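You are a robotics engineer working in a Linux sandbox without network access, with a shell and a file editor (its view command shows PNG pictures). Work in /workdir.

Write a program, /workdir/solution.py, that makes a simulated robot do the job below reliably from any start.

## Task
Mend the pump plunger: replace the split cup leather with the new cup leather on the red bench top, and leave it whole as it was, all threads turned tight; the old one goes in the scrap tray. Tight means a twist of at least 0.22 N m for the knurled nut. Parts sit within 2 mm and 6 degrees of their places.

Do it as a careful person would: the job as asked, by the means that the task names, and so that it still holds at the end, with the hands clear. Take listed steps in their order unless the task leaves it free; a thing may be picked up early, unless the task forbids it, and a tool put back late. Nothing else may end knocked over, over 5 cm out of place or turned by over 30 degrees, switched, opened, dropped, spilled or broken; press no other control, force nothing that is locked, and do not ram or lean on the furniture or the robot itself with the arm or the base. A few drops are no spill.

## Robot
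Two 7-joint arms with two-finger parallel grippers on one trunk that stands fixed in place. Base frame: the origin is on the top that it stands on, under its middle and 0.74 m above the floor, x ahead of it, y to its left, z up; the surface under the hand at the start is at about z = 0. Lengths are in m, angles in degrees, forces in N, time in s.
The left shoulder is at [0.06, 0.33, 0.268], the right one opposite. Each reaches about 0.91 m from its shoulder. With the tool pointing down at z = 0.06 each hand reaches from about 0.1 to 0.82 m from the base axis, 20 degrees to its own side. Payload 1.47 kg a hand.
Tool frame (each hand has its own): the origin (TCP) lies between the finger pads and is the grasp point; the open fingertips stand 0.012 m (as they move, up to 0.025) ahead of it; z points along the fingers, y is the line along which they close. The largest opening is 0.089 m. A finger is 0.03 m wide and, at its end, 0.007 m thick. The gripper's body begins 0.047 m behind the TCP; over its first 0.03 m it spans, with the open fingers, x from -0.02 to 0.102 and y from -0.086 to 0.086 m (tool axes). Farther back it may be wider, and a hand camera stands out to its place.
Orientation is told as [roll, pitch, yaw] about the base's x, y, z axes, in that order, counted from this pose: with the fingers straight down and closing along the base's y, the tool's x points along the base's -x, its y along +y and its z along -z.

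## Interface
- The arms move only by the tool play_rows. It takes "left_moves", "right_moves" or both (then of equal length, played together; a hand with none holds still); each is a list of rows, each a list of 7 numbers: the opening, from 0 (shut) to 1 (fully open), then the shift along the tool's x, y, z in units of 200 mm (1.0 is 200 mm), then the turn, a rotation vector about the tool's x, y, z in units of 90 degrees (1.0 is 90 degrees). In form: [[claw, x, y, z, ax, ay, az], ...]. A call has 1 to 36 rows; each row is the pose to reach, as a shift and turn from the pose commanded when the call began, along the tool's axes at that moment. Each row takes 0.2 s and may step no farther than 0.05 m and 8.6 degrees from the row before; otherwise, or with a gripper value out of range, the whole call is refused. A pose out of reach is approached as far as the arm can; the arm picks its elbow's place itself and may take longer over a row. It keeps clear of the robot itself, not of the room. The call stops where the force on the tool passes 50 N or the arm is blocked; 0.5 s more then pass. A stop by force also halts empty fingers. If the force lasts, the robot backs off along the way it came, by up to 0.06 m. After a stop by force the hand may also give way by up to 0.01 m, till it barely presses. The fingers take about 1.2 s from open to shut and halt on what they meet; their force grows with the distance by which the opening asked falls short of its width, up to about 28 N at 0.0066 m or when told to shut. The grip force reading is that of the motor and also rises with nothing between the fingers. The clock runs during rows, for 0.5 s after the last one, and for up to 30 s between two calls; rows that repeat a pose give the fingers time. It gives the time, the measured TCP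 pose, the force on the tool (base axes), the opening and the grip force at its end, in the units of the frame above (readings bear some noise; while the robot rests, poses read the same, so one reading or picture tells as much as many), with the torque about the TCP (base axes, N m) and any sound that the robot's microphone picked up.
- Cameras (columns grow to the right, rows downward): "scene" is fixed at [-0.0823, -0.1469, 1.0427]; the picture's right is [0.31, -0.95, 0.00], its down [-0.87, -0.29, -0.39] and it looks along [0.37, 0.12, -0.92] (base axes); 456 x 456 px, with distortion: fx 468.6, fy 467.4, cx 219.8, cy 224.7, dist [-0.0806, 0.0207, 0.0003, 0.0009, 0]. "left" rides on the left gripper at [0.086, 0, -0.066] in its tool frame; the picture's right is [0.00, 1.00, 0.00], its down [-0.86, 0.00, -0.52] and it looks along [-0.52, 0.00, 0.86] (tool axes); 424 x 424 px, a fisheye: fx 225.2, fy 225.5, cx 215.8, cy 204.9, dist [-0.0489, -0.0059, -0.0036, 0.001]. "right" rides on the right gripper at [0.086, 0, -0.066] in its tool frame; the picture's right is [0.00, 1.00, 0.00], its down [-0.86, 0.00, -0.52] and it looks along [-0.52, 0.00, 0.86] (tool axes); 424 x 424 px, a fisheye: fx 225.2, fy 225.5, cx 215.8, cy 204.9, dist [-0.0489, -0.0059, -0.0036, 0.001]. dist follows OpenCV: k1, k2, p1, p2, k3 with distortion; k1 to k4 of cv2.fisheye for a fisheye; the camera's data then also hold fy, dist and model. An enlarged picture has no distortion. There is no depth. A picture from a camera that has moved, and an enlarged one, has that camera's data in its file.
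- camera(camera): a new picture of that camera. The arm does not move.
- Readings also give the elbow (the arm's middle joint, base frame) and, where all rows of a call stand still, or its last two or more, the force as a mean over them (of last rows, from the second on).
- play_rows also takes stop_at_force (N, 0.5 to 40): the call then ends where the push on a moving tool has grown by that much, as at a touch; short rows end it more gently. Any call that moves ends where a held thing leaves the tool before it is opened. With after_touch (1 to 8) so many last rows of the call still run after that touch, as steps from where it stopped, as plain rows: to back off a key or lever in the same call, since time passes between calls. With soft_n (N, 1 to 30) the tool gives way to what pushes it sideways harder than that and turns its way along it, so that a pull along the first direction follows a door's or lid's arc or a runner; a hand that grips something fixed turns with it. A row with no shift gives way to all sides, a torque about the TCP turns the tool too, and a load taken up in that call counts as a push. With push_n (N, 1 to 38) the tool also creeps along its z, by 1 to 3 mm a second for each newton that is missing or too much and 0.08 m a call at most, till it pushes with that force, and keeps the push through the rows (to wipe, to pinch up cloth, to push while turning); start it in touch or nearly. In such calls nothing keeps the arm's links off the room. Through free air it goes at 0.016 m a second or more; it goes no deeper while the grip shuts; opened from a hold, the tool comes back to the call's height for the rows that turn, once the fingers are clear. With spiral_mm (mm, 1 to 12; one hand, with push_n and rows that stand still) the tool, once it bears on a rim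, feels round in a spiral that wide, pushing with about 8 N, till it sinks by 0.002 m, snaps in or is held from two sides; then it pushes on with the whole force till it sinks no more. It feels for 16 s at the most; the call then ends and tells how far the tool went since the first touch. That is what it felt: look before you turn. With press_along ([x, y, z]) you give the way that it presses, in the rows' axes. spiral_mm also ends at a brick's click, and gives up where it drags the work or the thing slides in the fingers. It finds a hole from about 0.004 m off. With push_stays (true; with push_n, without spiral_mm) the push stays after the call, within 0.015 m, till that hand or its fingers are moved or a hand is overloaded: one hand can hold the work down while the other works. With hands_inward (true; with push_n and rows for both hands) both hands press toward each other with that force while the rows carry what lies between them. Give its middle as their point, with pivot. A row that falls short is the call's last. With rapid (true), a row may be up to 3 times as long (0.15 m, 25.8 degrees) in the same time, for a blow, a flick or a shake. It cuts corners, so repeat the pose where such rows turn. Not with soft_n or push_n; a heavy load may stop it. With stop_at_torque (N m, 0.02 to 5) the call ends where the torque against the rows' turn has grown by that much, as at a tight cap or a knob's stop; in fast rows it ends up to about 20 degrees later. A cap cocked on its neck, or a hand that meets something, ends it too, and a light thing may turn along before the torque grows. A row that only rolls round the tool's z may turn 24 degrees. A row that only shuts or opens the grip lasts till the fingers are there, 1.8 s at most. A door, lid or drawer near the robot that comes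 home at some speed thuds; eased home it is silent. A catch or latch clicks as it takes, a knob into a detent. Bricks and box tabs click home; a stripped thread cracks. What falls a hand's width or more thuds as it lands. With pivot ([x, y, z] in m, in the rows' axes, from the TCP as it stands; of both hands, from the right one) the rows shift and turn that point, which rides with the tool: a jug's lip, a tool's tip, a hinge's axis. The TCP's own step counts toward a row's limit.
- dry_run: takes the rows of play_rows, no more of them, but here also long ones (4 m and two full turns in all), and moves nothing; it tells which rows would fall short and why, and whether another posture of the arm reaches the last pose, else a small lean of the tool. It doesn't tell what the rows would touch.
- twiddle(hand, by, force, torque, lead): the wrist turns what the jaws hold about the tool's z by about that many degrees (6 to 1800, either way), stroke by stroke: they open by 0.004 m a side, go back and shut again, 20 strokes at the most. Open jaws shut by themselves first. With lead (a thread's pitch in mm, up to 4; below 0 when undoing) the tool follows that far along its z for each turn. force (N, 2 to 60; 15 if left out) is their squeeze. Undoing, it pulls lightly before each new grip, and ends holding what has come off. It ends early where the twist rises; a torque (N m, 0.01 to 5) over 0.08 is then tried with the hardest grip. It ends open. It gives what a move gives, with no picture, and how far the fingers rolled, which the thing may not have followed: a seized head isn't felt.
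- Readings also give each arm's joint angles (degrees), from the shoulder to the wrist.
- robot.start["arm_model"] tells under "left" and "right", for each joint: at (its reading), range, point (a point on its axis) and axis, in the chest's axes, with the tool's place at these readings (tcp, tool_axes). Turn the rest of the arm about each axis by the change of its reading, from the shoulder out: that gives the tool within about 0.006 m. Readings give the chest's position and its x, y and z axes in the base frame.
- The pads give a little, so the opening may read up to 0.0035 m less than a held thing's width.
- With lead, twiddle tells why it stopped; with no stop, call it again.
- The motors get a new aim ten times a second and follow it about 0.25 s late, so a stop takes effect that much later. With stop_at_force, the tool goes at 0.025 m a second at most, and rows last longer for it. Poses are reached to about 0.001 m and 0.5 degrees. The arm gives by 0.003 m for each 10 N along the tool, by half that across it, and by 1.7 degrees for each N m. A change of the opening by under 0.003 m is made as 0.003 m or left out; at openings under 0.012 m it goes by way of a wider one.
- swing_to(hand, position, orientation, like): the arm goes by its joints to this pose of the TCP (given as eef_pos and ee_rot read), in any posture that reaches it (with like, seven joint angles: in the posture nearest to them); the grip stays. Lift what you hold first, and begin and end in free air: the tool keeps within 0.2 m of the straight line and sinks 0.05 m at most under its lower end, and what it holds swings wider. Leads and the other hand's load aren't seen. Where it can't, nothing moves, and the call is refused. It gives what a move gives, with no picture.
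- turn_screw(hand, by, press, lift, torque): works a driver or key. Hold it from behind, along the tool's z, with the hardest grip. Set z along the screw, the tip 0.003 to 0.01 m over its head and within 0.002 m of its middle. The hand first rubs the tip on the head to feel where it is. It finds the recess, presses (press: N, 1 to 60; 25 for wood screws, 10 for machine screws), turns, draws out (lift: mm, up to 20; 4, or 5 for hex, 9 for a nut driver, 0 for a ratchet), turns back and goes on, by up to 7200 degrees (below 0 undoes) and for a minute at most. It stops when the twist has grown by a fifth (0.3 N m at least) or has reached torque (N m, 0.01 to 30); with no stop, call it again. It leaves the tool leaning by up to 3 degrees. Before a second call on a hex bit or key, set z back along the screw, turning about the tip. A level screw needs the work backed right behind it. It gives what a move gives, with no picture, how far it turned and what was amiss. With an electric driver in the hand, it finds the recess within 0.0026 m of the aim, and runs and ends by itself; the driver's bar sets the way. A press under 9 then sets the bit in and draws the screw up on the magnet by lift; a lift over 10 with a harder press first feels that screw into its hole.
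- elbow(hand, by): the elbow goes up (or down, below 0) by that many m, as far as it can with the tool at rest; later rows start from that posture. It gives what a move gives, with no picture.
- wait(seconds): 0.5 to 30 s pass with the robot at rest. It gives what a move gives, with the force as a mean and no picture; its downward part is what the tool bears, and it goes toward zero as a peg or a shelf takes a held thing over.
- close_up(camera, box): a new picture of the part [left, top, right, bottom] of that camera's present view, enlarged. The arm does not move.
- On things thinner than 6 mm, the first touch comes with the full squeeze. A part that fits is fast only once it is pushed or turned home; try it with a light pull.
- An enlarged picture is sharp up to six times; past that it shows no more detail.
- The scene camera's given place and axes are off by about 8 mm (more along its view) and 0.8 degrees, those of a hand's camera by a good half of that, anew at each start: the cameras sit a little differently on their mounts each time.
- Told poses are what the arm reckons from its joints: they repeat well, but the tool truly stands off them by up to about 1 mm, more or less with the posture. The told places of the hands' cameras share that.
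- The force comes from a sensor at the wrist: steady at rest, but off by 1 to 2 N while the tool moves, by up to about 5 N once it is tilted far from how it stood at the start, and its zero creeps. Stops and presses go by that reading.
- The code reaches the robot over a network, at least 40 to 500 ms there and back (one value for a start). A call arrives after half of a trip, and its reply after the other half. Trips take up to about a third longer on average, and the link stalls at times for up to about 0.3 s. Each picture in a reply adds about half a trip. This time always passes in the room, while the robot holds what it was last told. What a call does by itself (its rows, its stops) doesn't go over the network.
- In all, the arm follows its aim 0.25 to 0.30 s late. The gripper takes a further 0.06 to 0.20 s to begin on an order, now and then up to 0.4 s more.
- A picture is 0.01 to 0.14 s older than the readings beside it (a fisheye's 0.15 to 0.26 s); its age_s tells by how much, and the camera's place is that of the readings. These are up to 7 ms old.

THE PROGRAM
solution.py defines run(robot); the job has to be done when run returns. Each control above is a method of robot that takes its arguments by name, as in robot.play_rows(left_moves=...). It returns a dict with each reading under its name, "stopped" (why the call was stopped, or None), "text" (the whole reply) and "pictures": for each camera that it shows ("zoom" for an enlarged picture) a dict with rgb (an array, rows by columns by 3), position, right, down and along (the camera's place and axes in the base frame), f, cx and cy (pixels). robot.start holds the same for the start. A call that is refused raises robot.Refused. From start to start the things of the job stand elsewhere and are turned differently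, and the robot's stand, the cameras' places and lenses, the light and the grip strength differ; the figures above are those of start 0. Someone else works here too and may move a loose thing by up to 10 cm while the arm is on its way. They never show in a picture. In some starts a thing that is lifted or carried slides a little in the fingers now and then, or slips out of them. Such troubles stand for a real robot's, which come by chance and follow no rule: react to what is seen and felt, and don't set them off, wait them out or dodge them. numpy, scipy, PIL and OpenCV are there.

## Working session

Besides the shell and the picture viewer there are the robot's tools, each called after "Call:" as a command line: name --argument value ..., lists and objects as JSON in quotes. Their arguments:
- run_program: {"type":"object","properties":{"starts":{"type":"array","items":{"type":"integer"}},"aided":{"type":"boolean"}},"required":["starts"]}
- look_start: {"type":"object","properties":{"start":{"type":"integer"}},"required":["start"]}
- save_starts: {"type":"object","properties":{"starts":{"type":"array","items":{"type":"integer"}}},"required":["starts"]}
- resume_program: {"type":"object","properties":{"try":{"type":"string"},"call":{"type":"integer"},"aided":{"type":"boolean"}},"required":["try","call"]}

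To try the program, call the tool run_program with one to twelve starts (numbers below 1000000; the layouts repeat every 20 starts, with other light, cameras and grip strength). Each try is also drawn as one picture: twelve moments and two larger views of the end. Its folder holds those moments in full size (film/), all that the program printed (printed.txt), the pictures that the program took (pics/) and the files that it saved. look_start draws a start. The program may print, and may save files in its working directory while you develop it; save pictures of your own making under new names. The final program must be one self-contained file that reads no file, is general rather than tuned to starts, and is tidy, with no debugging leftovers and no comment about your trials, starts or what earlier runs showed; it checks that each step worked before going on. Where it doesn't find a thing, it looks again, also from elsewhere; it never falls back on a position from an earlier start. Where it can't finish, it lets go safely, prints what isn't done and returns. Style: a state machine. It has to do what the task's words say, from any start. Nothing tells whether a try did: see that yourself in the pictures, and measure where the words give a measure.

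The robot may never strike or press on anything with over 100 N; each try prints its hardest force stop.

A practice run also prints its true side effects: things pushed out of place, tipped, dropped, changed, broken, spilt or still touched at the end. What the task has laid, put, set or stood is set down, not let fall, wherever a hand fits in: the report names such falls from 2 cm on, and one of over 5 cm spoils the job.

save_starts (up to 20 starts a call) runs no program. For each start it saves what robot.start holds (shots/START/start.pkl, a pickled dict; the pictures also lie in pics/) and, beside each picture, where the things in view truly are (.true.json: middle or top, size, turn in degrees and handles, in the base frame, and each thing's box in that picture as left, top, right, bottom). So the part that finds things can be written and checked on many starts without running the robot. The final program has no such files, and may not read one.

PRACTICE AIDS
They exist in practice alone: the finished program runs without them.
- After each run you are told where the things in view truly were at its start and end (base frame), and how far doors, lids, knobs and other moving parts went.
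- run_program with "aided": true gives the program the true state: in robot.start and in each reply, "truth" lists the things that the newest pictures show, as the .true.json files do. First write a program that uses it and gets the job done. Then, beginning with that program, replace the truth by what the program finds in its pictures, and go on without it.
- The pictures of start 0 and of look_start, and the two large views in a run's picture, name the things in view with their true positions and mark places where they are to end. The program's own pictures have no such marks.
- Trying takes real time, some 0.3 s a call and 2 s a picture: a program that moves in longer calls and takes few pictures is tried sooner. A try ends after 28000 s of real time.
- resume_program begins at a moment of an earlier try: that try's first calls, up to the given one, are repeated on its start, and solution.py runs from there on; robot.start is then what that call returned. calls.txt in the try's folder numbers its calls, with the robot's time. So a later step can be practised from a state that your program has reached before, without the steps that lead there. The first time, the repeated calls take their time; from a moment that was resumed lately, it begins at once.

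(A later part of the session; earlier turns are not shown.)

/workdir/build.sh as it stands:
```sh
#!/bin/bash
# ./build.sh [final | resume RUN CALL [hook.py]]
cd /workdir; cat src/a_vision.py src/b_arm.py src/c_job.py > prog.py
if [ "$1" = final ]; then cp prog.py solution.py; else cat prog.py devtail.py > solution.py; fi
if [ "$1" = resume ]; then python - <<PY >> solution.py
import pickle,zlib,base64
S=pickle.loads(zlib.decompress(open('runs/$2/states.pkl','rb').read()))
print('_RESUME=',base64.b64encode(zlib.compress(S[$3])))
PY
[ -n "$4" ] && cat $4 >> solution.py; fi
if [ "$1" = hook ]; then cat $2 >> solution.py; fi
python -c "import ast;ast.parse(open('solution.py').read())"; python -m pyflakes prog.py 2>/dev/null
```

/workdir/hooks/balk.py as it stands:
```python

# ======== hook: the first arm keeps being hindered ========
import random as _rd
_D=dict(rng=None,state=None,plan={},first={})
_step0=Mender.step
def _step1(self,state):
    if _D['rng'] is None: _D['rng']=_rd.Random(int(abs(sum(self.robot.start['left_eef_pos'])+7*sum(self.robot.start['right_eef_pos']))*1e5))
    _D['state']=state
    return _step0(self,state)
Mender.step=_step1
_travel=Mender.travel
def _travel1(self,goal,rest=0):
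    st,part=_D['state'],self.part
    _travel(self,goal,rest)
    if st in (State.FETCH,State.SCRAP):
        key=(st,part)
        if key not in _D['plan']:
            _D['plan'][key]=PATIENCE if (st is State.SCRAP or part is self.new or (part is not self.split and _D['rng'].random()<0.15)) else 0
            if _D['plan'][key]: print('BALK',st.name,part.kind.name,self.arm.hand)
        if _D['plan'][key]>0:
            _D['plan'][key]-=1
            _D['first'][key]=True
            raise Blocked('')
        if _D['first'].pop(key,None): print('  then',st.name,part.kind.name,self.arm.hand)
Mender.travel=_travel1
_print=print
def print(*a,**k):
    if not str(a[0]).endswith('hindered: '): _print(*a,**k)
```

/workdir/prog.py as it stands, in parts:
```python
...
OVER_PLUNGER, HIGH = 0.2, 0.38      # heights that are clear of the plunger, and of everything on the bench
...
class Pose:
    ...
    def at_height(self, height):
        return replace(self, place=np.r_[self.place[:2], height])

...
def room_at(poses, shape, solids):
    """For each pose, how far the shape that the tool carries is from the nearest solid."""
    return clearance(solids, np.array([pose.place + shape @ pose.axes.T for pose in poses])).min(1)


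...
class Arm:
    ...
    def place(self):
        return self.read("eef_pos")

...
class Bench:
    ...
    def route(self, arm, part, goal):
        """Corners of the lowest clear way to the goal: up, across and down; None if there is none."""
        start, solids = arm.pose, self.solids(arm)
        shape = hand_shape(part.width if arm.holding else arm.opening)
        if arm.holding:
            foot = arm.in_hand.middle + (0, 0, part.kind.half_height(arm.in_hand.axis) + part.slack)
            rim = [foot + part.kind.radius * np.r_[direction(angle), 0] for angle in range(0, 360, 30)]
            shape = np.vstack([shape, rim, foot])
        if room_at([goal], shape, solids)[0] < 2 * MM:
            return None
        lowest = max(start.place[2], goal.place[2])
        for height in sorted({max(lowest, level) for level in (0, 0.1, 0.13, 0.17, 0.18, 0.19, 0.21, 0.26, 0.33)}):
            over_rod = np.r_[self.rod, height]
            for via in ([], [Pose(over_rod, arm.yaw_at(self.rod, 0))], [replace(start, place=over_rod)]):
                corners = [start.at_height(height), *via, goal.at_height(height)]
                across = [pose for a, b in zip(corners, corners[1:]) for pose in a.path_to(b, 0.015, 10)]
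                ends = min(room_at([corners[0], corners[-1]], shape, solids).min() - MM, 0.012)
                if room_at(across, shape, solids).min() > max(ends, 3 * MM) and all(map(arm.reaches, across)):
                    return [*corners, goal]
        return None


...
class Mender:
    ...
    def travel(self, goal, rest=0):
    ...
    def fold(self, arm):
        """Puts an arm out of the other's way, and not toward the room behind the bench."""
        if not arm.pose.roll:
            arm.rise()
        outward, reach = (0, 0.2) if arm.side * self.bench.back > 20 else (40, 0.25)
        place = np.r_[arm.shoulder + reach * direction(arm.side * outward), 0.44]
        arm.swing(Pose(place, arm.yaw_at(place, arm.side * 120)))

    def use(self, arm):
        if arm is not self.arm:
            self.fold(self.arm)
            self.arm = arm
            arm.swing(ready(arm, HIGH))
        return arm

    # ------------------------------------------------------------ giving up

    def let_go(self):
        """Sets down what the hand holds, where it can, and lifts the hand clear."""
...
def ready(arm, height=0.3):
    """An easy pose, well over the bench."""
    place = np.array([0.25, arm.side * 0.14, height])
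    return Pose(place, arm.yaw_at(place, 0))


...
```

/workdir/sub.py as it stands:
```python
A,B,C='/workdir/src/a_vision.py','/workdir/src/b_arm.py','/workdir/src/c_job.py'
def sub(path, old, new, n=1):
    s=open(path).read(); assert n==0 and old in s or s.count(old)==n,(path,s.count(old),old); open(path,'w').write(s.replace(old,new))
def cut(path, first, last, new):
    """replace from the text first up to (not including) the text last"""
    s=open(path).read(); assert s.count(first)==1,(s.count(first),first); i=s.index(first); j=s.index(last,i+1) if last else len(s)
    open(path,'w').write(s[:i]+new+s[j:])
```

Call:
run_program --starts '[81013,81016,81000,81002,81003,81005,81008,81012,81017,81019]' --aided true

```text
start 81013: the program ran to its end; ended at 941 s after 453 calls; force stops 0; side effects: none; picture: runs/044_start81013/film.png
truly, at the start (base frame, m): cup leather middle [0.208, 0.207, 0.008], turned -94.0 degrees; brass spacer middle [0.22, 0.05, 0.085], turned -90.0 degrees; cup leather middle [0.22, 0.05, 0.094], turned -90.0 degrees; iron follower middle [0.22, 0.05, 0.109], turned -90.0 degrees; fibre washer middle [0.22, 0.05, 0.119], turned -90.0 degrees; knurled nut middle [0.22, 0.05, 0.129], turned -90.0 degrees; split cup leather middle [0.22, 0.05, 0.064], turned -90.0 degrees; plunger scrap top [0.23, -0.15, 0.004], turned -90.0 degrees; plunger leaflet middle [0.541, 0.226, 0.133], turned -80.0 degrees; scrap tray middle [0.23, -0.15, 0.014], turned -90.0 degrees
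truly, at the end (base frame, m): cup leather middle [0.22, 0.05, 0.064], turned 40.0 degrees; brass spacer middle [0.22, 0.05, 0.085], turned -92.0 degrees; cup leather middle [0.22, 0.049, 0.094], turned -51.0 degrees; iron follower middle [0.221, 0.05, 0.109], turned -93.0 degrees; fibre washer middle [0.221, 0.05, 0.119], turned -94.0 degrees; knurled nut middle [0.22, 0.05, 0.129], turned 65.0 degrees; split cup leather middle [0.226, -0.15, 0.012], turned -140.0 degrees; plunger scrap top [0.23, -0.15, 0.004], turned -90.0 degrees; scrap tray middle [0.23, -0.15, 0.014], turned -90.0 degrees; plunger leaflet middle [0.541, 0.226, 0.133], turned -80.0 degrees
BALK SCRAP split cup leather left
  then SCRAP split cup leather right
BALK FETCH cup leather left
  then FETCH cup leather right
BALK FETCH cup leather left
  then FETCH cup leather right
The plunger is mended.

start 81016: the program ran to its end; ended at 1254 s after 688 calls; force stops 0; side effects: none; picture: runs/044_start81016/film.png
truly, at the start (base frame, m): cup leather middle [0.203, 0.236, 0.008], turned -39.0 degrees; brass spacer middle [0.262, 0.092, 0.085], turned -135.0 degrees; cup leather middle [0.262, 0.092, 0.094], turned -135.0 degrees; iron follower middle [0.262, 0.092, 0.109], turned -135.0 degrees; fibre washer middle [0.262, 0.092, 0.119], turned -135.0 degrees; knurled nut middle [0.262, 0.092, 0.129], turned -135.0 degrees; split cup leather middle [0.262, 0.092, 0.064], turned -135.0 degrees; plunger scrap top [0.127, -0.057, 0.004], turned -135.0 degrees; plunger leaflet middle [0.548, 0.005, 0.133], turned -150.0 degrees
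truly, at the end (base frame, m): cup leather middle [0.262, 0.092, 0.064], turned 57.0 degrees; brass spacer middle [0.262, 0.092, 0.085], turned -85.0 degrees; cup leather middle [0.262, 0.092, 0.094], turned 11.0 degrees; iron follower middle [0.262, 0.092, 0.109], turned -138.0 degrees; fibre washer middle [0.262, 0.093, 0.119], turned -140.0 degrees; knurled nut middle [0.262, 0.092, 0.129], turned 171.0 degrees; split cup leather middle [0.127, -0.057, 0.012], turned -176.0 degrees; plunger scrap top [0.127, -0.057, 0.004], turned -135.0 degrees; scrap tray middle [0.127, -0.057, 0.014], turned -135.0 degrees; plunger leaflet middle [0.548, 0.005, 0.133], turned -150.0 degrees
BALK SCRAP split cup leather right
  then SCRAP split cup leather left
BALK FETCH cup leather right
  then FETCH cup leather left
BALK FETCH brass spacer right
  then FETCH brass spacer left
BALK FETCH cup leather right
  then FETCH cup leather left
BALK FETCH knurled nut right
  then FETCH knurled nut left
The plunger is mended.

start 81000: the program ran to its end; ended at 569 s after 327 calls; force stops 0; side effects: none; picture: runs/044_start81000/film.png
truly, at the start (base frame, m): cup leather middle [0.078, 0.111, 0.008], turned 87.0 degrees; brass spacer middle [0.22, -0.05, 0.085], turned -90.0 degrees; cup leather middle [0.22, -0.05, 0.094], turned -90.0 degrees; iron follower middle [0.22, -0.05, 0.109], turned -90.0 degrees; fibre washer middle [0.22, -0.05, 0.119], turned -90.0 degrees; knurled nut middle [0.22, -0.05, 0.129], turned -90.0 degrees; split cup leather middle [0.22, -0.05, 0.064], turned -90.0 degrees; plunger scrap top [0.23, -0.25, 0.004], turned -90.0 degrees; plunger leaflet middle [0.501, 0.054, 0.133], turned -97.0 degrees; scrap tray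 middle [0.23, -0.25, 0.014], turned -90.0 degrees
truly, at the end (base frame, m): cup leather middle [0.078, 0.111, 0.008], turned 87.0 degrees; brass spacer middle [0.401, -0.31, 0.013], turned -166.0 degrees; cup leather middle [0.341, -0.249, 0.008], turned -144.0 degrees; iron follower middle [0.32, 0.051, 0.008], turned -99.0 degrees; fibre washer middle [0.26, 0.15, 0.002], turned -83.0 degrees; knurled nut middle [0.22, 0.07, 0.008], turned -4.0 degrees; split cup leather middle [0.229, -0.251, 0.012], turned -118.0 degrees; plunger scrap top [0.23, -0.25, 0.004], turned -90.0 degrees; plunger leaflet middle [0.501, 0.054, 0.133], turned -97.0 degrees; scrap tray middle [0.23, -0.25, 0.014], turned -90.0 degrees
BALK SCRAP split cup leather right
  then SCRAP split cup leather right
BALK FETCH cup leather right
FETCH was hindered: a pose is out of reach
FETCH was hindered: a pose is out of reach
FETCH was hindered: a pose is out of reach
FETCH was hindered: a pose is out of reach
FETCH was hindered: a pose is out of reach
FETCH was hindered: a pose is out of reach
FETCH was hindered: a pose is out of reach
FETCH was hindered: a pose is out of reach
Stopped: the step FETCH keeps failing. Not done: the plunger is not put together with the new leather, the nut is not known to be tight.

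start 81002: the program ran to its end; ended at 517 s after 276 calls; force stops 0; side effects: none; picture: runs/044_start81002/film.png
truly, at the start (base frame, m): cup leather middle [0.271, 0.262, 0.008], turned -90.0 degrees; brass spacer middle [0.403, 0.234, 0.085], turned -135.0 degrees; cup leather middle [0.403, 0.234, 0.094], turned -135.0 degrees; iron follower middle [0.403, 0.234, 0.109], turned -135.0 degrees; fibre washer middle [0.403, 0.234, 0.119], turned -135.0 degrees; knurled nut middle [0.403, 0.234, 0.129], turned -135.0 degrees; split cup leather middle [0.403, 0.234, 0.064], turned -135.0 degrees; plunger scrap top [0.269, 0.085, 0.004], turned -135.0 degrees; plunger leaflet middle [0.575, 0.071, 0.133], turned -133.0 degrees; scrap tray middle [0.269, 0.085, 0.014], turned -135.0 degrees
truly, at the end (base frame, m): cup leather middle [0.271, 0.262, 0.008], turned -90.0 degrees; brass spacer middle [0.581, 0.314, 0.013], turned -111.0 degrees; cup leather middle [0.321, 0.454, 0.008], turned -114.0 degrees; iron follower middle [0.401, 0.414, 0.008], turned -106.0 degrees; fibre washer middle [0.481, 0.335, 0.002], turned -79.0 degrees; knurled nut middle [0.34, 0.334, 0.008], turned -47.0 degrees; split cup leather middle [0.196, -0.026, 0.008], turned 120.0 degrees; plunger scrap top [0.269, 0.085, 0.004], turned -135.0 degrees; scrap tray middle [0.269, 0.085, 0.014], turned -135.0 degrees; plunger leaflet middle [0.575, 0.071, 0.133], turned -133.0 degrees
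BALK SCRAP split cup leather left
Stopped: the step FETCH keeps failing. Not done: the split leather is not in the tray, the plunger is not put together with the new leather, the nut is not known to be tight.

start 81003: the program ran to its end; ended at 840 s after 465 calls; force stops 0; side effects: none; picture: runs/044_start81003/film.png
truly, at the start (base frame, m): cup leather middle [0.193, 0.142, 0.008], turned -172.0 degrees; brass spacer middle [0.17, 0.0, 0.085], turned -90.0 degrees; cup leather middle [0.17, 0.0, 0.094], turned -90.0 degrees; iron follower middle [0.17, 0.0, 0.109], turned -90.0 degrees; fibre washer middle [0.17, 0.0, 0.119], turned -90.0 degrees; knurled nut middle [0.17, 0.0, 0.129], turned -90.0 degrees; split cup leather middle [0.17, 0.0, 0.064], turned -90.0 degrees; plunger scrap top [0.18, -0.2, 0.004], turned -90.0 degrees; plunger leaflet middle [0.49, 0.012, 0.133], turned -105.0 degrees; scrap tray middle [0.18, -0.2, 0.014], turned -90.0 degrees
truly, at the end (base frame, m): cup leather middle [0.17, 0.0, 0.064], turned -115.0 degrees; brass spacer middle [0.17, 0.0, 0.085], turned -42.0 degrees; cup leather middle [0.17, 0.0, 0.094], turned -93.0 degrees; iron follower middle [0.171, 0.0, 0.109], turned -84.0 degrees; fibre washer middle [0.171, 0.0, 0.119], turned -94.0 degrees; knurled nut middle [0.17, 0.0, 0.129], turned 68.0 degrees; split cup leather middle [0.182, -0.205, 0.012], turned 176.0 degrees; plunger scrap top [0.18, -0.2, 0.004], turned -90.0 degrees; scrap tray middle [0.18, -0.2, 0.014], turned -90.0 degrees; plunger leaflet middle [0.49, 0.012, 0.133], turned -105.0 degrees
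BALK SCRAP split cup leather left
  then SCRAP split cup leather right
SCRAP was hindered: a pose is out of reach
BALK FETCH cup leather left
  then FETCH cup leather right
The plunger is mended.

start 81005: the program ran to its end; ended at 755 s after 408 calls; force stops 0; side effects: none; picture: runs/044_start81005/film.png
truly, at the start (base frame, m): cup leather middle [0.377, 0.213, 0.008], turned -169.0 degrees; brass spacer middle [0.262, 0.092, 0.085], turned -135.0 degrees; cup leather middle [0.262, 0.092, 0.094], turned -135.0 degrees; iron follower middle [0.262, 0.092, 0.109], turned -135.0 degrees; fibre washer middle [0.262, 0.092, 0.119], turned -135.0 degrees; knurled nut middle [0.262, 0.092, 0.129], turned -135.0 degrees; split cup leather middle [0.262, 0.092, 0.064], turned -135.0 degrees; plunger scrap top [0.127, -0.057, 0.004], turned -135.0 degrees; plunger leaflet middle [0.566, -0.018, 0.133], turned -156.0 degrees; scrap tray middle [0.127, -0.057, 0.014], turned -135.0 degrees
truly, at the end (base frame, m): cup leather middle [0.262, 0.092, 0.064], turned 50.0 degrees; brass spacer middle [0.262, 0.092, 0.085], turned -137.0 degrees; cup leather middle [0.262, 0.092, 0.094], turned -138.0 degrees; iron follower middle [0.262, 0.092, 0.109], turned -139.0 degrees; fibre washer middle [0.262, 0.092, 0.119], turned -161.0 degrees; knurled nut middle [0.262, 0.092, 0.129], turned 10.0 degrees; split cup leather middle [0.13, -0.057, 0.012], turned 64.0 degrees; plunger scrap top [0.127, -0.057, 0.004], turned -135.0 degrees; scrap tray middle [0.127, -0.057, 0.014], turned -135.0 degrees; plunger leaflet middle [0.566, -0.018, 0.133], turned -156.0 degrees
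BALK SCRAP split cup leather left
  then SCRAP split cup leather right
BALK FETCH cup leather left
  then FETCH cup leather right
The plunger is mended.

start 81008: the program ran to its end; ended at 934 s after 451 calls; force stops 0; side effects: none; picture: runs/044_start81008/film.png
truly, at the start (base frame, m): cup leather middle [0.291, 0.157, 0.008], turned -163.0 degrees; brass spacer middle [0.22, 0.05, 0.085], turned -90.0 degrees; cup leather middle [0.22, 0.05, 0.094], turned -90.0 degrees; iron follower middle [0.22, 0.05, 0.109], turned -90.0 degrees; fibre washer middle [0.22, 0.05, 0.119], turned -90.0 degrees; knurled nut middle [0.22, 0.05, 0.129], turned -90.0 degrees; split cup leather middle [0.22, 0.05, 0.064], turned -90.0 degrees; plunger scrap top [0.23, -0.15, 0.004], turned -90.0 degrees; plunger leaflet middle [0.535, 0.123, 0.133], turned -92.0 degrees; scrap tray middle [0.23, -0.15, 0.014], turned -90.0 degrees
truly, at the end (base frame, m): cup leather middle [0.22, 0.05, 0.064], turned 40.0 degrees; brass spacer middle [0.22, 0.05, 0.085], turned -96.0 degrees; cup leather middle [0.22, 0.05, 0.094], turned -97.0 degrees; iron follower middle [0.22, 0.05, 0.109], turned -113.0 degrees; fibre washer middle [0.22, 0.05, 0.119], turned -86.0 degrees; knurled nut middle [0.22, 0.05, 0.129], turned -67.0 degrees; split cup leather middle [0.227, -0.152, 0.012], turned 134.0 degrees; plunger scrap top [0.23, -0.15, 0.004], turned -90.0 degrees; scrap tray middle [0.23, -0.15, 0.014], turned -90.0 degrees; plunger leaflet middle [0.535, 0.123, 0.133], turned -92.0 degrees
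BALK SCRAP split cup leather left
  then SCRAP split cup leather right
BALK FETCH cup leather left
  then FETCH cup leather right
BALK FETCH knurled nut left
  then FETCH knurled nut right
The plunger is mended.

start 81012: the program ran to its end; ended at 745 s after 387 calls; force stops 0; side effects: none; picture: runs/044_start81012/film.png
truly, at the start (base frame, m): cup leather middle [0.24, -0.012, 0.008], turned -149.0 degrees; brass spacer middle [0.32, -0.15, 0.085], turned -90.0 degrees; cup leather middle [0.32, -0.15, 0.094], turned -90.0 degrees; iron follower middle [0.32, -0.15, 0.109], turned -90.0 degrees; fibre washer middle [0.32, -0.15, 0.119], turned -90.0 degrees; knurled nut middle [0.32, -0.15, 0.129], turned -90.0 degrees; split cup leather middle [0.32, -0.15, 0.064], turned -90.0 degrees; plunger scrap top [0.33, -0.35, 0.004], turned -90.0 degrees; scrap tray middle [0.33, -0.35, 0.014], turned -90.0 degrees
truly, at the end (base frame, m): cup leather middle [0.32, -0.15, 0.064], turned -176.0 degrees; brass spacer middle [0.32, -0.15, 0.085], turned 158.0 degrees; cup leather middle [0.32, -0.15, 0.094], turned -92.0 degrees; iron follower middle [0.32, -0.15, 0.109], turned -84.0 degrees; fibre washer middle [0.321, -0.15, 0.119], turned -96.0 degrees; knurled nut middle [0.32, -0.15, 0.129], turned 50.0 degrees; split cup leather middle [0.333, -0.361, 0.012], turned 21.0 degrees; plunger scrap top [0.33, -0.35, 0.004], turned -90.0 degrees; plunger leaflet middle [0.597, -0.185, 0.133], turned -73.0 degrees; scrap tray middle [0.33, -0.35, 0.014], turned -90.0 degrees
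BALK SCRAP split cup leather right
  then SCRAP split cup leather left
BALK FETCH cup leather right
  then FETCH cup leather left
The plunger is mended.

start 81017: the program ran to its end; ended at 926 s after 497 calls; force stops 0; side effects: none; picture: runs/044_start81017/film.png
truly, at the start (base frame, m): cup leather middle [0.312, -0.06, 0.008], turned -161.0 degrees; brass spacer middle [0.22, -0.05, 0.085], turned -90.0 degrees; cup leather middle [0.22, -0.05, 0.094], turned -90.0 degrees; iron follower middle [0.22, -0.05, 0.109], turned -90.0 degrees; fibre washer middle [0.22, -0.05, 0.119], turned -90.0 degrees; knurled nut middle [0.22, -0.05, 0.129], turned -90.0 degrees; split cup leather middle [0.22, -0.05, 0.064], turned -90.0 degrees; plunger scrap top [0.23, -0.25, 0.004], turned -90.0 degrees; plunger leaflet middle [0.516, 0.01, 0.133], turned -84.0 degrees; scrap tray middle [0.23, -0.25, 0.014], turned -90.0 degrees
truly, at the end (base frame, m): cup leather middle [0.22, -0.05, 0.064], turned 22.0 degrees; cup leather middle [0.22, -0.051, 0.094], turned -10.0 degrees; iron follower middle [0.221, -0.05, 0.109], turned -96.0 degrees; fibre washer middle [0.22, -0.049, 0.119], turned -98.0 degrees; knurled nut middle [0.22, -0.05, 0.129], turned 48.0 degrees; split cup leather middle [0.23, -0.25, 0.012], turned -74.0 degrees; plunger scrap top [0.23, -0.25, 0.004], turned -90.0 degrees; scrap tray middle [0.23, -0.25, 0.014], turned -90.0 degrees; plunger leaflet middle [0.516, 0.01, 0.133], turned -84.0 degrees
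The cup leather left the fingers.
The brass spacer left the fingers.
The brass spacer left the fingers.
BALK SCRAP split cup leather right
The split cup leather left the fingers.
  then SCRAP split cup leather right
BALK FETCH cup leather right
  then FETCH cup leather left
The plunger is mended.

start 81019: the program ran to its end; ended at 1016 s after 484 calls; force stops 0; side effects: none; picture: runs/044_start81019/film.png
truly, at the start (base frame, m): cup leather middle [0.471, 0.197, 0.008], turned 109.0 degrees; brass spacer middle [0.332, 0.163, 0.085], turned -135.0 degrees; cup leather middle [0.332, 0.163, 0.094], turned -135.0 degrees; iron follower middle [0.332, 0.163, 0.109], turned -135.0 degrees; fibre washer middle [0.332, 0.163, 0.119], turned -135.0 degrees; knurled nut middle [0.332, 0.163, 0.129], turned -135.0 degrees; split cup leather middle [0.332, 0.163, 0.064], turned -135.0 degrees; plunger scrap top [0.198, 0.014, 0.004], turned -135.0 degrees; plunger leaflet middle [0.58, 0.065, 0.133], turned -139.0 degrees; scrap tray middle [0.198, 0.014, 0.014], turned -135.0 degrees
truly, at the end (base frame, m): cup leather middle [0.332, 0.163, 0.064], turned 164.0 degrees; brass spacer middle [0.332, 0.163, 0.085], turned -118.0 degrees; cup leather middle [0.332, 0.163, 0.094], turned -148.0 degrees; iron follower middle [0.333, 0.162, 0.109], turned -150.0 degrees; fibre washer middle [0.333, 0.163, 0.119], turned -142.0 degrees; knurled nut middle [0.332, 0.163, 0.129], turned 28.0 degrees; split cup leather middle [0.199, 0.012, 0.012], turned -8.0 degrees; plunger scrap top [0.198, 0.014, 0.004], turned -135.0 degrees; plunger leaflet middle [0.58, 0.065, 0.133], turned -139.0 degrees; scrap tray middle [0.198, 0.014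, 0.014], turned -135.0 degrees
BALK SCRAP split cup leather left
  then SCRAP split cup leather right
BALK FETCH cup leather left
  then FETCH cup leather right
BALK FETCH brass spacer left
  then FETCH brass spacer right
The brass spacer left the fingers.
The plunger is mended.
```

```bash
cd /workdir; grep -n "^[A-Z_]* .*@" runs/044_start81000/log.txt | tail -52 | cut -d: -f2 | sed 's/cup leather/L/' | tr '\n' ';'; echo; tail -32 runs/044_start81000/log.txt | cut -c1-250
```

```text
RECOVER split L @ 227;SCRAP split L @ 227;DECIDE split L @ 237;FETCH L @ 237;RECOVER L @ 239;SEARCH L @ 240;DECIDE L @ 245;FETCH L @ 245;RECOVER L @ 249;SEARCH L @ 250;DECIDE L @ 255;FETCH L @ 255;RECOVER L @ 262;SEARCH L @ 263;DECIDE L @ 268;FETCH L @ 268;RECOVER L @ 275;SEARCH L @ 276;DECIDE L @ 281;FETCH L @ 281;RECOVER L @ 282;SEARCH L @ 282;DECIDE L @ 288;FETCH L @ 288;RECOVER L @ 289;SEARCH L @ 289;DECIDE L @ 293;FETCH L @ 293;RECOVER L @ 294;SEARCH L @ 294;DECIDE L @ 298;FETCH L @ 298;RECOVER L @ 299;SEARCH L @ 299;DECIDE L @ 305;FETCH L @ 305;RECOVER L @ 306;SEARCH L @ 306;DECIDE L @ 310;FETCH L @ 310;RECOVER L @ 311;SEARCH L @ 311;DECIDE L @ 315;FETCH L @ 315;RECOVER L @ 316;SEARCH L @ 316;DECIDE L @ 322;FETCH L @ 322;RECOVER L @ 323;SEARCH L @ 323;DECIDE L @ 327;FETCH L @ 327;
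  313 [557.1]  r p[0.078, 0.1108, 0.1989] r[-0.4, 0.1, 7.6] F[0.0, -0.2, 0.4] Mz-0.01 g0.0888 j[73, -3, 14, 125, 1, 58, -101] T[0.078, 0.111, 0.008] y87 t0    E r-0.6 t-0.2 z-1.1
   314 camera
   315 close_up
    FIT level cup leather [77.8, 111.0, 8.1] t 0 az -149 exp [76.0, 110.0, 8.0] m 0.95 c 1.0
    FIT level cup leather [76.1, 110.7, 8.0] t 180 az -136 exp [76.0, 110.0, 8.0] m 0.47 c 1.0
DECIDE cup leather @ 315
FETCH cup leather @ 315
  316 [559.8]  r p[0.0782, 0.1112, 0.2211] r[-0.3, 0.1, 7.6] F[-0.3, 0.2, -0.2] Mz-0.01 g0.0888 j[73, -5, 14, 123, 1, 62, -101] T[0.078, 0.111, 0.008] y87 t0   ['right hand out of reach, approached as far as the arm can: row 2 (row 2: the arm would m
RECOVER cup leather @ 316
SEARCH cup leather @ 316
   317 dry right hand would fall short: row 14, 15, 16 (row 14: joint 1, 7 at its end (1 is at the shoulder); short by 0.
   318 dry right hand would fall short: row 1, 2, 3, 4, 5, 15, 16, 17 (row 1: the arm would meet the other arm; short by 
   319 dry every row is in reach
  320 [562.6]  r p[0.077, 0.1108, 0.1997] r[0.1, 0.0, 7.6] F[-0.3, 0.4, 0.6] Mz0.0 g0.0888 j[73, -4, 14, 126, 1, 58, -101] T[0.078, 0.111, 0.008] y87 t0    E r-0.2 t0.8 z-0.3
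   321 camera
   322 close_up
    FIT level cup leather [78.0, 111.2, 8.2] t 0 az -160 exp [76.0, 110.0, 8.0] m 0.96 c 1.0
    FIT level cup leather [76.4, 110.7, 8.0] t 180 az 25 exp [76.0, 110.0, 8.0] m 0.46 c 1.0
DECIDE cup leather @ 322
FETCH cup leather @ 322
  323 [565.4]  r p[0.0772, 0.1107, 0.2208] r[0.1, 0.0, 7.6] F[-0.2, 0.0, 0.3] Mz0.0 g0.0888 j[73, -5, 14, 124, 2, 61, -101] T[0.078, 0.111, 0.008] y87 t0   ['right hand out of reach, approached as far as the arm can: row 2 (row 2: the arm would meet 
RECOVER cup leather @ 323
SEARCH cup leather @ 323
   324 dry every row is in reach
  325 [567.5]  r p[0.078, 0.1114, 0.2002] r[0.1, 0.0, 7.6] F[-0.4, 0.0, 0.5] Mz0.0 g0.0888 j[73, -4, 15, 126, 1, 58, -101] T[0.078, 0.111, 0.008] y87 t0    E r0.2 t-0.0 z0.2
   326 camera
   327 close_up
    FIT level cup leather [77.9, 111.4, 8.2] t 0 az -157 exp [76.0, 110.0, 8.0] m 0.96 c 1.0
    FIT level cup leather [76.5, 110.6, 8.0] t 180 az -58 exp [76.0, 110.0, 8.0] m 0.45 c 1.0
DECIDE cup leather @ 327
FETCH cup leather @ 327
END real 926
```

```bash
cd /workdir; grep -n "^[A-Z_]* .*@" runs/044_start81002/log.txt | tail -40 | cut -d: -f2 | sed 's/cup leather/L/' | tr '\n' ';'; echo; tail -42 runs/044_start81002/log.txt | cut -c1-220
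```

```text
SCRAP split L @ 142;RECOVER split L @ 144;SCRAP split L @ 144;RECOVER split L @ 146;SCRAP split L @ 146;RECOVER split L @ 148;SCRAP split L @ 148;PARK split L @ 149;DECIDE split L @ 154;FETCH split L @ 154;SEARCH split L @ 162;DECIDE split L @ 168;FETCH split L @ 168;SEARCH split L @ 173;DECIDE split L @ 179;FETCH split L @ 179;SEARCH split L @ 183;DECIDE split L @ 189;FETCH split L @ 189;SEARCH split L @ 193;DECIDE split L @ 199;FETCH split L @ 199;FETCH split L @ 206;PARK split L @ 212;DECIDE split L @ 217;FETCH split L @ 217;SEARCH split L @ 225;DECIDE split L @ 231;FETCH split L @ 231;FETCH split L @ 235;SEARCH split L @ 239;DECIDE split L @ 245;FETCH split L @ 245;SEARCH split L @ 250;DECIDE split L @ 256;FETCH split L @ 256;SEARCH split L @ 261;DECIDE split L @ 268;FETCH split L @ 268;FETCH split L @ 275;
SEARCH split cup leather @ 250
  251 [469.0]  r p[0.1948, -0.0344, 0.2006] r[-0.1, 0.0, -174.6] F[0.2, -0.2, -0.1] Mz-0.02 g0.0648 j[35, -30, 28, 147, 16, 62, 47] T[0.197, -0.025, 0.008] y120 t0 [20]   E r0.2 t0.2 z0.6
  252 [470.2]  r p[0.1948, -0.0345, 0.2005] r[-0.1, 0.0, -174.7] F[0.2, -0.4, -0.3] Mz-0.01 g0.0888 j[35, -30, 28, 147, 16, 62, 47] T[0.197, -0.025, 0.008] y120 t0   
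   253 dry every row is in reach
  254 [472.9]  r p[0.2281, 0.039, 0.2] r[0.1, -0.1, -114.6] F[0.4, -0.7, 0.0] Mz-0.01 g0.0888 j[41, -11, 23, 133, 5, 58, -4] T[0.197, -0.025, 0.008] y120 t0    E r0.8 t0.4 z0.0
   255 camera
   256 close_up
    FIT level split cup leather [187.7, -20.5, 7.9] t 0 az -29 exp [188.0, -18.0, 8.0] m 0.82 c 0.82
    FIT level split cup leather [189.2, -18.9, 8.0] t 180 az -121 exp [188.0, -18.0, 8.0] m 0.35 c 0.74
DECIDE split cup leather @ 256
FETCH split cup leather @ 256
  257 [475.3]  r p[0.2281, 0.039, 0.2] r[0.1, -0.1, -114.6] F[0.4, -0.7, -0.1] Mz-0.01 g0.0648 j[41, -11, 23, 133, 5, 58, -4] T[0.197, -0.025, 0.008] y120 t0   
   258 dry every row is in reach
  259 [478.6]  r p[0.187, -0.021, 0.0796] r[0.1, -0.2, -82.4] F[0.1, -0.2, -0.1] Mz-0.02 g0.0648 j[47, -10, 22, 155, 6, 35, -35] T[0.197, -0.025, 0.008] y120 t0    E r-0.7 t0.5 z0.2
   260 close_up
    FIT level split cup leather [189.4, -25.6, 7.8] t 0 az -17 exp [187.7, -20.5, 8.0] m 0.83 c 0.9
    FIT level split cup leather [188.8, -23.5, 7.9] t 180 az 113 exp [187.7, -20.5, 8.0] m 0.3 c 0.77
  261 [482.0]  r p[0.1893, -0.0263, 0.0344] r[-0.2, 0.1, -82.4] F[0.5, -0.2, 0.0] Mz-0.01 g0.0648 j[45, -2, 22, 158, 2, 24, -33] T[0.196, -0.026, 0.008] y120 t0 [6] STOP 3 (  E r-1.4 t-0.8 z0.2
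SEARCH split cup leather @ 261
  262 [489.3]  r p[0.1895, -0.0255, 0.2004] r[-0.2, 0.2, -82.4] F[0.3, -0.1, 0.0] Mz-0.02 g0.0648 j[48, -27, 18, 146, 10, 60, -39] T[0.196, -0.026, 0.008] y120 t0 [20]   E r-0.6 t-0.7 z0.4
  263 [490.7]  r p[0.1895, -0.0255, 0.2004] r[-0.2, 0.2, -82.4] F[0.2, 0.0, -0.2] Mz-0.01 g0.0888 j[48, -27, 18, 146, 10, 60, -39] T[0.196, -0.026, 0.008] y120 t0   
   264 dry every row is in reach
  265 [495.2]  r p[0.2574, -0.0699, 0.1998] r[-0.1, 0.0, 147.1] F[-0.3, -0.2, 0.0] Mz-0.01 g0.0888 j[17, -32, 33, 146, 19, 62, 69] T[0.196, -0.026, 0.008] y120 t0    E r-0.0 t-1.1 z-0.2
  266 [496.3] elbow r p[0.2574, -0.0699, 0.1996] r[0.0, 0.0, 147.1] F[-0.1, -0.2, 0.1] Mz-0.01 g0.0888 j[26, -29, 25, 147, 13, 61, 74] T[0.196, -0.026, 0.008] y120 t0   ['right hand out of reach, approached as far as the
   267 camera
   268 close_up
    FIT level split cup leather [201.5, -17.6, 8.1] t 0 az -89 exp [204.0, -18.0, 8.0] m 0.87 c 0.85
    FIT level split cup leather [203.2, -18.9, 8.1] t 180 az 120 exp [204.0, -18.0, 8.0] m 0.35 c 0.72
DECIDE split cup leather @ 268
FETCH split cup leather @ 268
  269 [499.2]  r p[0.2572, -0.0705, 0.3806] r[-0.1, 0.0, 147.1] F[0.3, -0.3, -0.1] Mz-0.01 g0.0888 j[24, -31, 20, 118, 10, 91, 74] T[0.196, -0.026, 0.008] y120 t0    E r-0.6 t-1.3 z0.6
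  270 [501.1] swing r p[0.2598, -0.3307, 0.4399] r[0.2, -0.1, 60.0] F[0.1, -0.1, -0.2] Mz-0.02 g0.0888 j[-2, -47, 1, 119, 1, 108, 118] T[0.196, -0.026, 0.008] y120 t0   
  271 [504.2] swing l p[0.25, 0.14, 0.3798] r[0.0, 0.0, 134.8] F[-0.5, 0.0, -0.4] Mz0.0 g0.0703 j[43, -39, 1, 126, 1, 94, -1] T[0.196, -0.026, 0.008] y120 t0   
  272 [505.3]  l p[0.2501, 0.14, 0.3804] r[0.0, -0.1, 134.8] F[-0.8, 0.2, -0.3] Mz0.0 g0.0653 j[43, -39, 1, 126, 1, 94, -1] T[0.196, -0.026, 0.008] y120 t0   
   273 dry every row is in reach
  274 [511.0]  l p[0.2019, -0.017, 0.0794] r[0.2, -0.1, 52.3] F[-0.7, 0.3, -0.2] Mz0.01 g0.0653 j[65, -2, 3, 147, 0, 35, -60] T[0.196, -0.026, 0.008] y120 t0    E r-0.4 t0.6 z-0.0
   275 close_up
    FIT level split cup leather [196.4, -25.5, 7.9] t 0 az -176 exp [201.5, -17.6, 8.0] m 0.87 c 0.93
    FIT level split cup leather [195.5, -27.2, 7.8] t 180 az -121 exp [201.5, -17.6, 8.0] m 0.34 c 0.88
FETCH split cup leather @ 275
  276 [516.9]  l p[0.2009, -0.0171, 0.2001] r[0.2, -0.1, 52.3] F[-0.7, 0.0, -0.3] Mz0.0 g0.0653 j[64, -16, 4, 138, 1, 58, -61] T[0.196, -0.026, 0.008] y120 t0 [20]   E r-0.7 t-0.4 z0.1
END real 776
```

```bash
cd /workdir; awk '/^CALIBRATE/{p=1} /^DECIDE/{exit} p' runs/044_start81002/log.txt | cut -c1-230 | head -50; grep -n "def calibrate" -A32 src/a_vision.py
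```

```text
CALIBRATE  @ 9
   10 dry every row is in reach
  11 [25.0]  r p[0.3729, 0.1924, 0.1901] r[-0.1, 0.1, -121.1] F[-0.2, -0.4, -0.2] Mz0.0 g0.0888 j[46, 30, 16, 84, -9, 67, 5]     E r-0.4 t0.2 z0.1
   12 close_up
    FIT level knurled nut [397.0, 238.5, 129.0] t 0 az -67 exp [399.0, 235.5, 129.0] m 0.7 c 1.0
    CAL [-0.71  1.57 -0.08 -0.05 -0.04 -0.01] [398.03 236.92] 0.33
  13 [28.0]  r p[0.3733, 0.1931, 0.3804] r[-0.2, 0.2, -121.1] F[-0.3, -0.2, 0.0] Mz-0.01 g0.0888 j[52, 38, 16, 39, -10, 104, 4]     E r0.4 t0.2 z0.4
  14 [31.1] swing r p[0.2603, -0.3305, 0.4397] r[-0.1, -0.3, 60.0] F[-0.2, -0.4, -0.3] Mz0.0 g0.0888 j[-3, -47, 1, 119, 1, 108, 118]    
  15 [34.2] swing l p[0.2501, 0.1401, 0.3798] r[-0.1, -0.2, 134.8] F[-0.2, 0.2, -0.1] Mz0.01 g0.0888 j[43, -39, 1, 126, 1, 94, -1]    
   16 dry every row is in reach
  17 [38.0]  l p[0.3976, 0.2371, 0.2149] r[0.0, 0.1, 164.7] F[-0.1, 0.1, 0.0] Mz0.01 g0.0888 j[30, -23, -13, 141, -6, 61, 5]     E r-0.5 t0.1 z-0.1
   18 close_up
    FIT level knurled nut [402.9, 230.8, 129.8] t 0 az -150 exp [398.0, 236.9, 129.0] m 0.76 c 1.0
    CAL [-3.11 -2.23  0.83  0.03 -0.05  0.03] [400.43 233.96] 0.37
   19 dry every row is in reach
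  20 [43.1]  l p[0.4, 0.2342, 0.1699] r[0.0, 0.0, 74.7] F[-0.3, 0.2, 0.1] Mz0.01 g0.0888 j[46, -21, -29, 145, -12, 54, -80]     E r-0.5 t0.1 z-0.1
   21 close_up
    FIT level knurled nut [402.5, 236.8, 129.0] t 0 az 114 exp [400.4, 234.0, 129.0] m 0.72 c 1.0
    CAL [-0.81 -3.24  0.85  0.01 -0.07  0.05] [402.85 234.3 ] 0.28
   22 dry every row is in reach
  23 [47.1]  l p[0.4028, 0.2345, 0.1701] r[0.1, 0.0, 164.6] F[-0.2, 0.2, -0.1] Mz0.0 g0.0888 j[32, -18, -16, 145, -6, 53, 5]     E r-0.1 t0.2 z0.1
   24 close_up
    FIT level knurled nut [402.8, 234.5, 128.8] t 0 az -162 exp [402.8, 234.3, 129.0] m 0.69 c 1.0
    CAL [-0.89 -3.05  0.6   0.15 -0.01  0.  ] [402.87 234.42] 0.28
   25 dry every row is in reach
  26 [51.1]  l p[0.4031, 0.2341, 0.1697] r[0.1, 0.0, -105.5] F[-0.2, 0.1, -0.1] Mz0.0 g0.0888 j[18, -18, -2, 145, -1, 52, 91]     E r0.3 t-0.2 z-0.3
   27 close_up
    FIT level knurled nut [402.6, 233.9, 128.9] t 0 az -82 exp [402.9, 234.4, 129.0] m 0.61 c 1.0
    CAL [-0.58 -2.97  0.97  0.06 -0.17  0.09] [402.81 234.23] 0.39
   28 dry every row is in reach
  29 [55.6]  l p[0.3925, 0.1955, 0.19] r[-0.1, 0.1, 164.5] F[-0.1, 0.2, -0.1] Mz0.01 g0.0888 j[34, -19, -12, 143, -5, 56, 10]     E r0.4 t-0.0 z0.0
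   30 close_up
    FIT level knurled nut [402.9, 234.0, 129.1] t 0 az -128 exp [402.8, 234.2, 129.0] m 0.79 c 1.0
    CAL [-0.46 -3.04  0.83  0.08 -0.17  0.03] [402.82 234.21] 0.38
   31 dry every row is in reach
  32 [57.8]  l p[0.4136, 0.2728, 0.1901] r[-0.1, 0.1, 164.6] F[-0.3, 0.3, -0.1] Mz0.0 g0.0888 j[31, -20, -20, 143, -8, 57, 1]     E r0.2 t0.0 z0.1
   33 close_up
    FIT level knurled nut [402.5, 234.3, 128.5] t 0 az -108 exp [402.8, 234.2, 129.0] m 0.73 c 1.0
    CAL [-0.28 -3.32  0.68 -0.01 -0.19 -0.06] [402.83 234.2 ] 0.39
   34 dry every row is in reach
  35 [60.1]  l p[0.355, 0.2481, 0.1898] r[-0.1, 0.1, 164.6] F[-0.2, 0.3, -0.1] Mz0.0 g0.0888 j[31, -32, -14, 152, -9, 59, 8]     E r0.2 t0.7 z-0.2
   36 close_up
    FIT level knurled nut [403.2, 234.1, 129.5] t 0 az -159 exp [402.8, 234.2, 129.0] m 0.82 c 1.0
    CAL [-0.57 -3.35  0.78 -0.01 -0.13 -0.07] [402.84 234.21] 0.44
  37 [62.6]  l p[0.4271, 0.2273, 0.1702] r[-0.1, -0.1, 164.6] F[-0.1, 0.3, 0.0] Mz0.01 g0.0888 j[33, -13, -16, 140, -5, 52, 4]     E r0.2 t-0.2 z0.2
   38 camera
467:def calibrate(sightings, rod):
468-    """From close-ups of the nut, each with the edges seen in it: the camera's mount, the rod's place
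469-    and the typical error in pixels."""
470-    expected, spread = np.r_[np.zeros(6), rod / MM], np.array([5, 5, 5, 0.5, 0.5, 0.5, 5, 5])
471-
472-    def errors(values):
473-        nut = NUT.standing(values[6:] * MM, NUT_TOP - NUT.height)
474-        for view, _ in sightings:
475-            view.remount(values[:6])
476-        return np.concatenate([edge_errors(view, NUT.edges(view, nut), nut.numbers, seen) for view, seen in sightings])
477-
478-    unknowns = expected
479-    for scale in (100, 3, 1):
480-        unknowns = least_squares(
481-            lambda values: np.r_[0.3 * soften(errors(values), scale), (values - expected) / spread],
482-            unknowns, max_nfev=15).x
483-    return unknowns[:6], unknowns[6:] * MM, float(np.median(abs(errors(unknowns))))
```

```bash
cd /workdir; for f in runs/03[0-3]_*/log.txt runs/04[04]_*/log.txt; do awk -v f=$f '/^CALIBRATE/{p=1} /^DECIDE/{exit} p&&/swing/{s++} p&&/ CAL /{ if (s<2) a++; else b++ } END{ if (a<5||b<5) print f, a+0, b+0 }' $f; done
```

```text
runs/030_start2022/log.txt 1 7
runs/032_start41002/log.txt 1 7
runs/044_start81002/log.txt 1 7
```

```bash
cd /workdir; cat > tmp/e2.py <<'E'
from sub import *
sub(C, '''        """Corners of the lowest clear way to the goal: up, across and down; None if there is none."""
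''', '''        """Corners of the lowest clear way to the goal: up, across and down; None if there is none. A hand that is
        high up may have to sink first, to reach a far goal."""
''')
sub(C, '''        lowest = max(start.place[2], goal.place[2])
        for height in sorted({max(lowest, level) for level in (0, 0.1, 0.13, 0.17, 0.18, 0.19, 0.21, 0.26, 0.33)}):
''', '''        lowest, sunk = max(start.place[2], goal.place[2]), max(OVER_PLUNGER, goal.place[2])
        heights = sorted({max(lowest, level) for level in (0, 0.1, 0.13, 0.17, 0.18, 0.19, 0.21, 0.26, 0.33)})
        if sunk < lowest and room_at([start.at_height(sunk)], shape, solids)[0] > 0.012:
            heights.append(sunk)
        for height in heights:
''')
sub(C, '''    def use(self, arm):
        if arm is not self.arm:
            self.fold(self.arm)
            self.arm = arm
''', '''    def use(self, arm):
        """Brings this arm out. The other is folded first, from an easier place if it cannot be from where it is."""
        if arm is not self.arm:
            try:
                self.fold(self.arm)
            except (Blocked, self.robot.Refused):
                self.travel(ready(self.arm, OVER_PLUNGER))
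                self.fold(self.arm)
            self.arm = arm
''')
E
PYTHONPATH=. python tmp/e2.py; ./build.sh hook hooks/balk.py; awk 'length>120' prog.py
```

```text
(no output)
```

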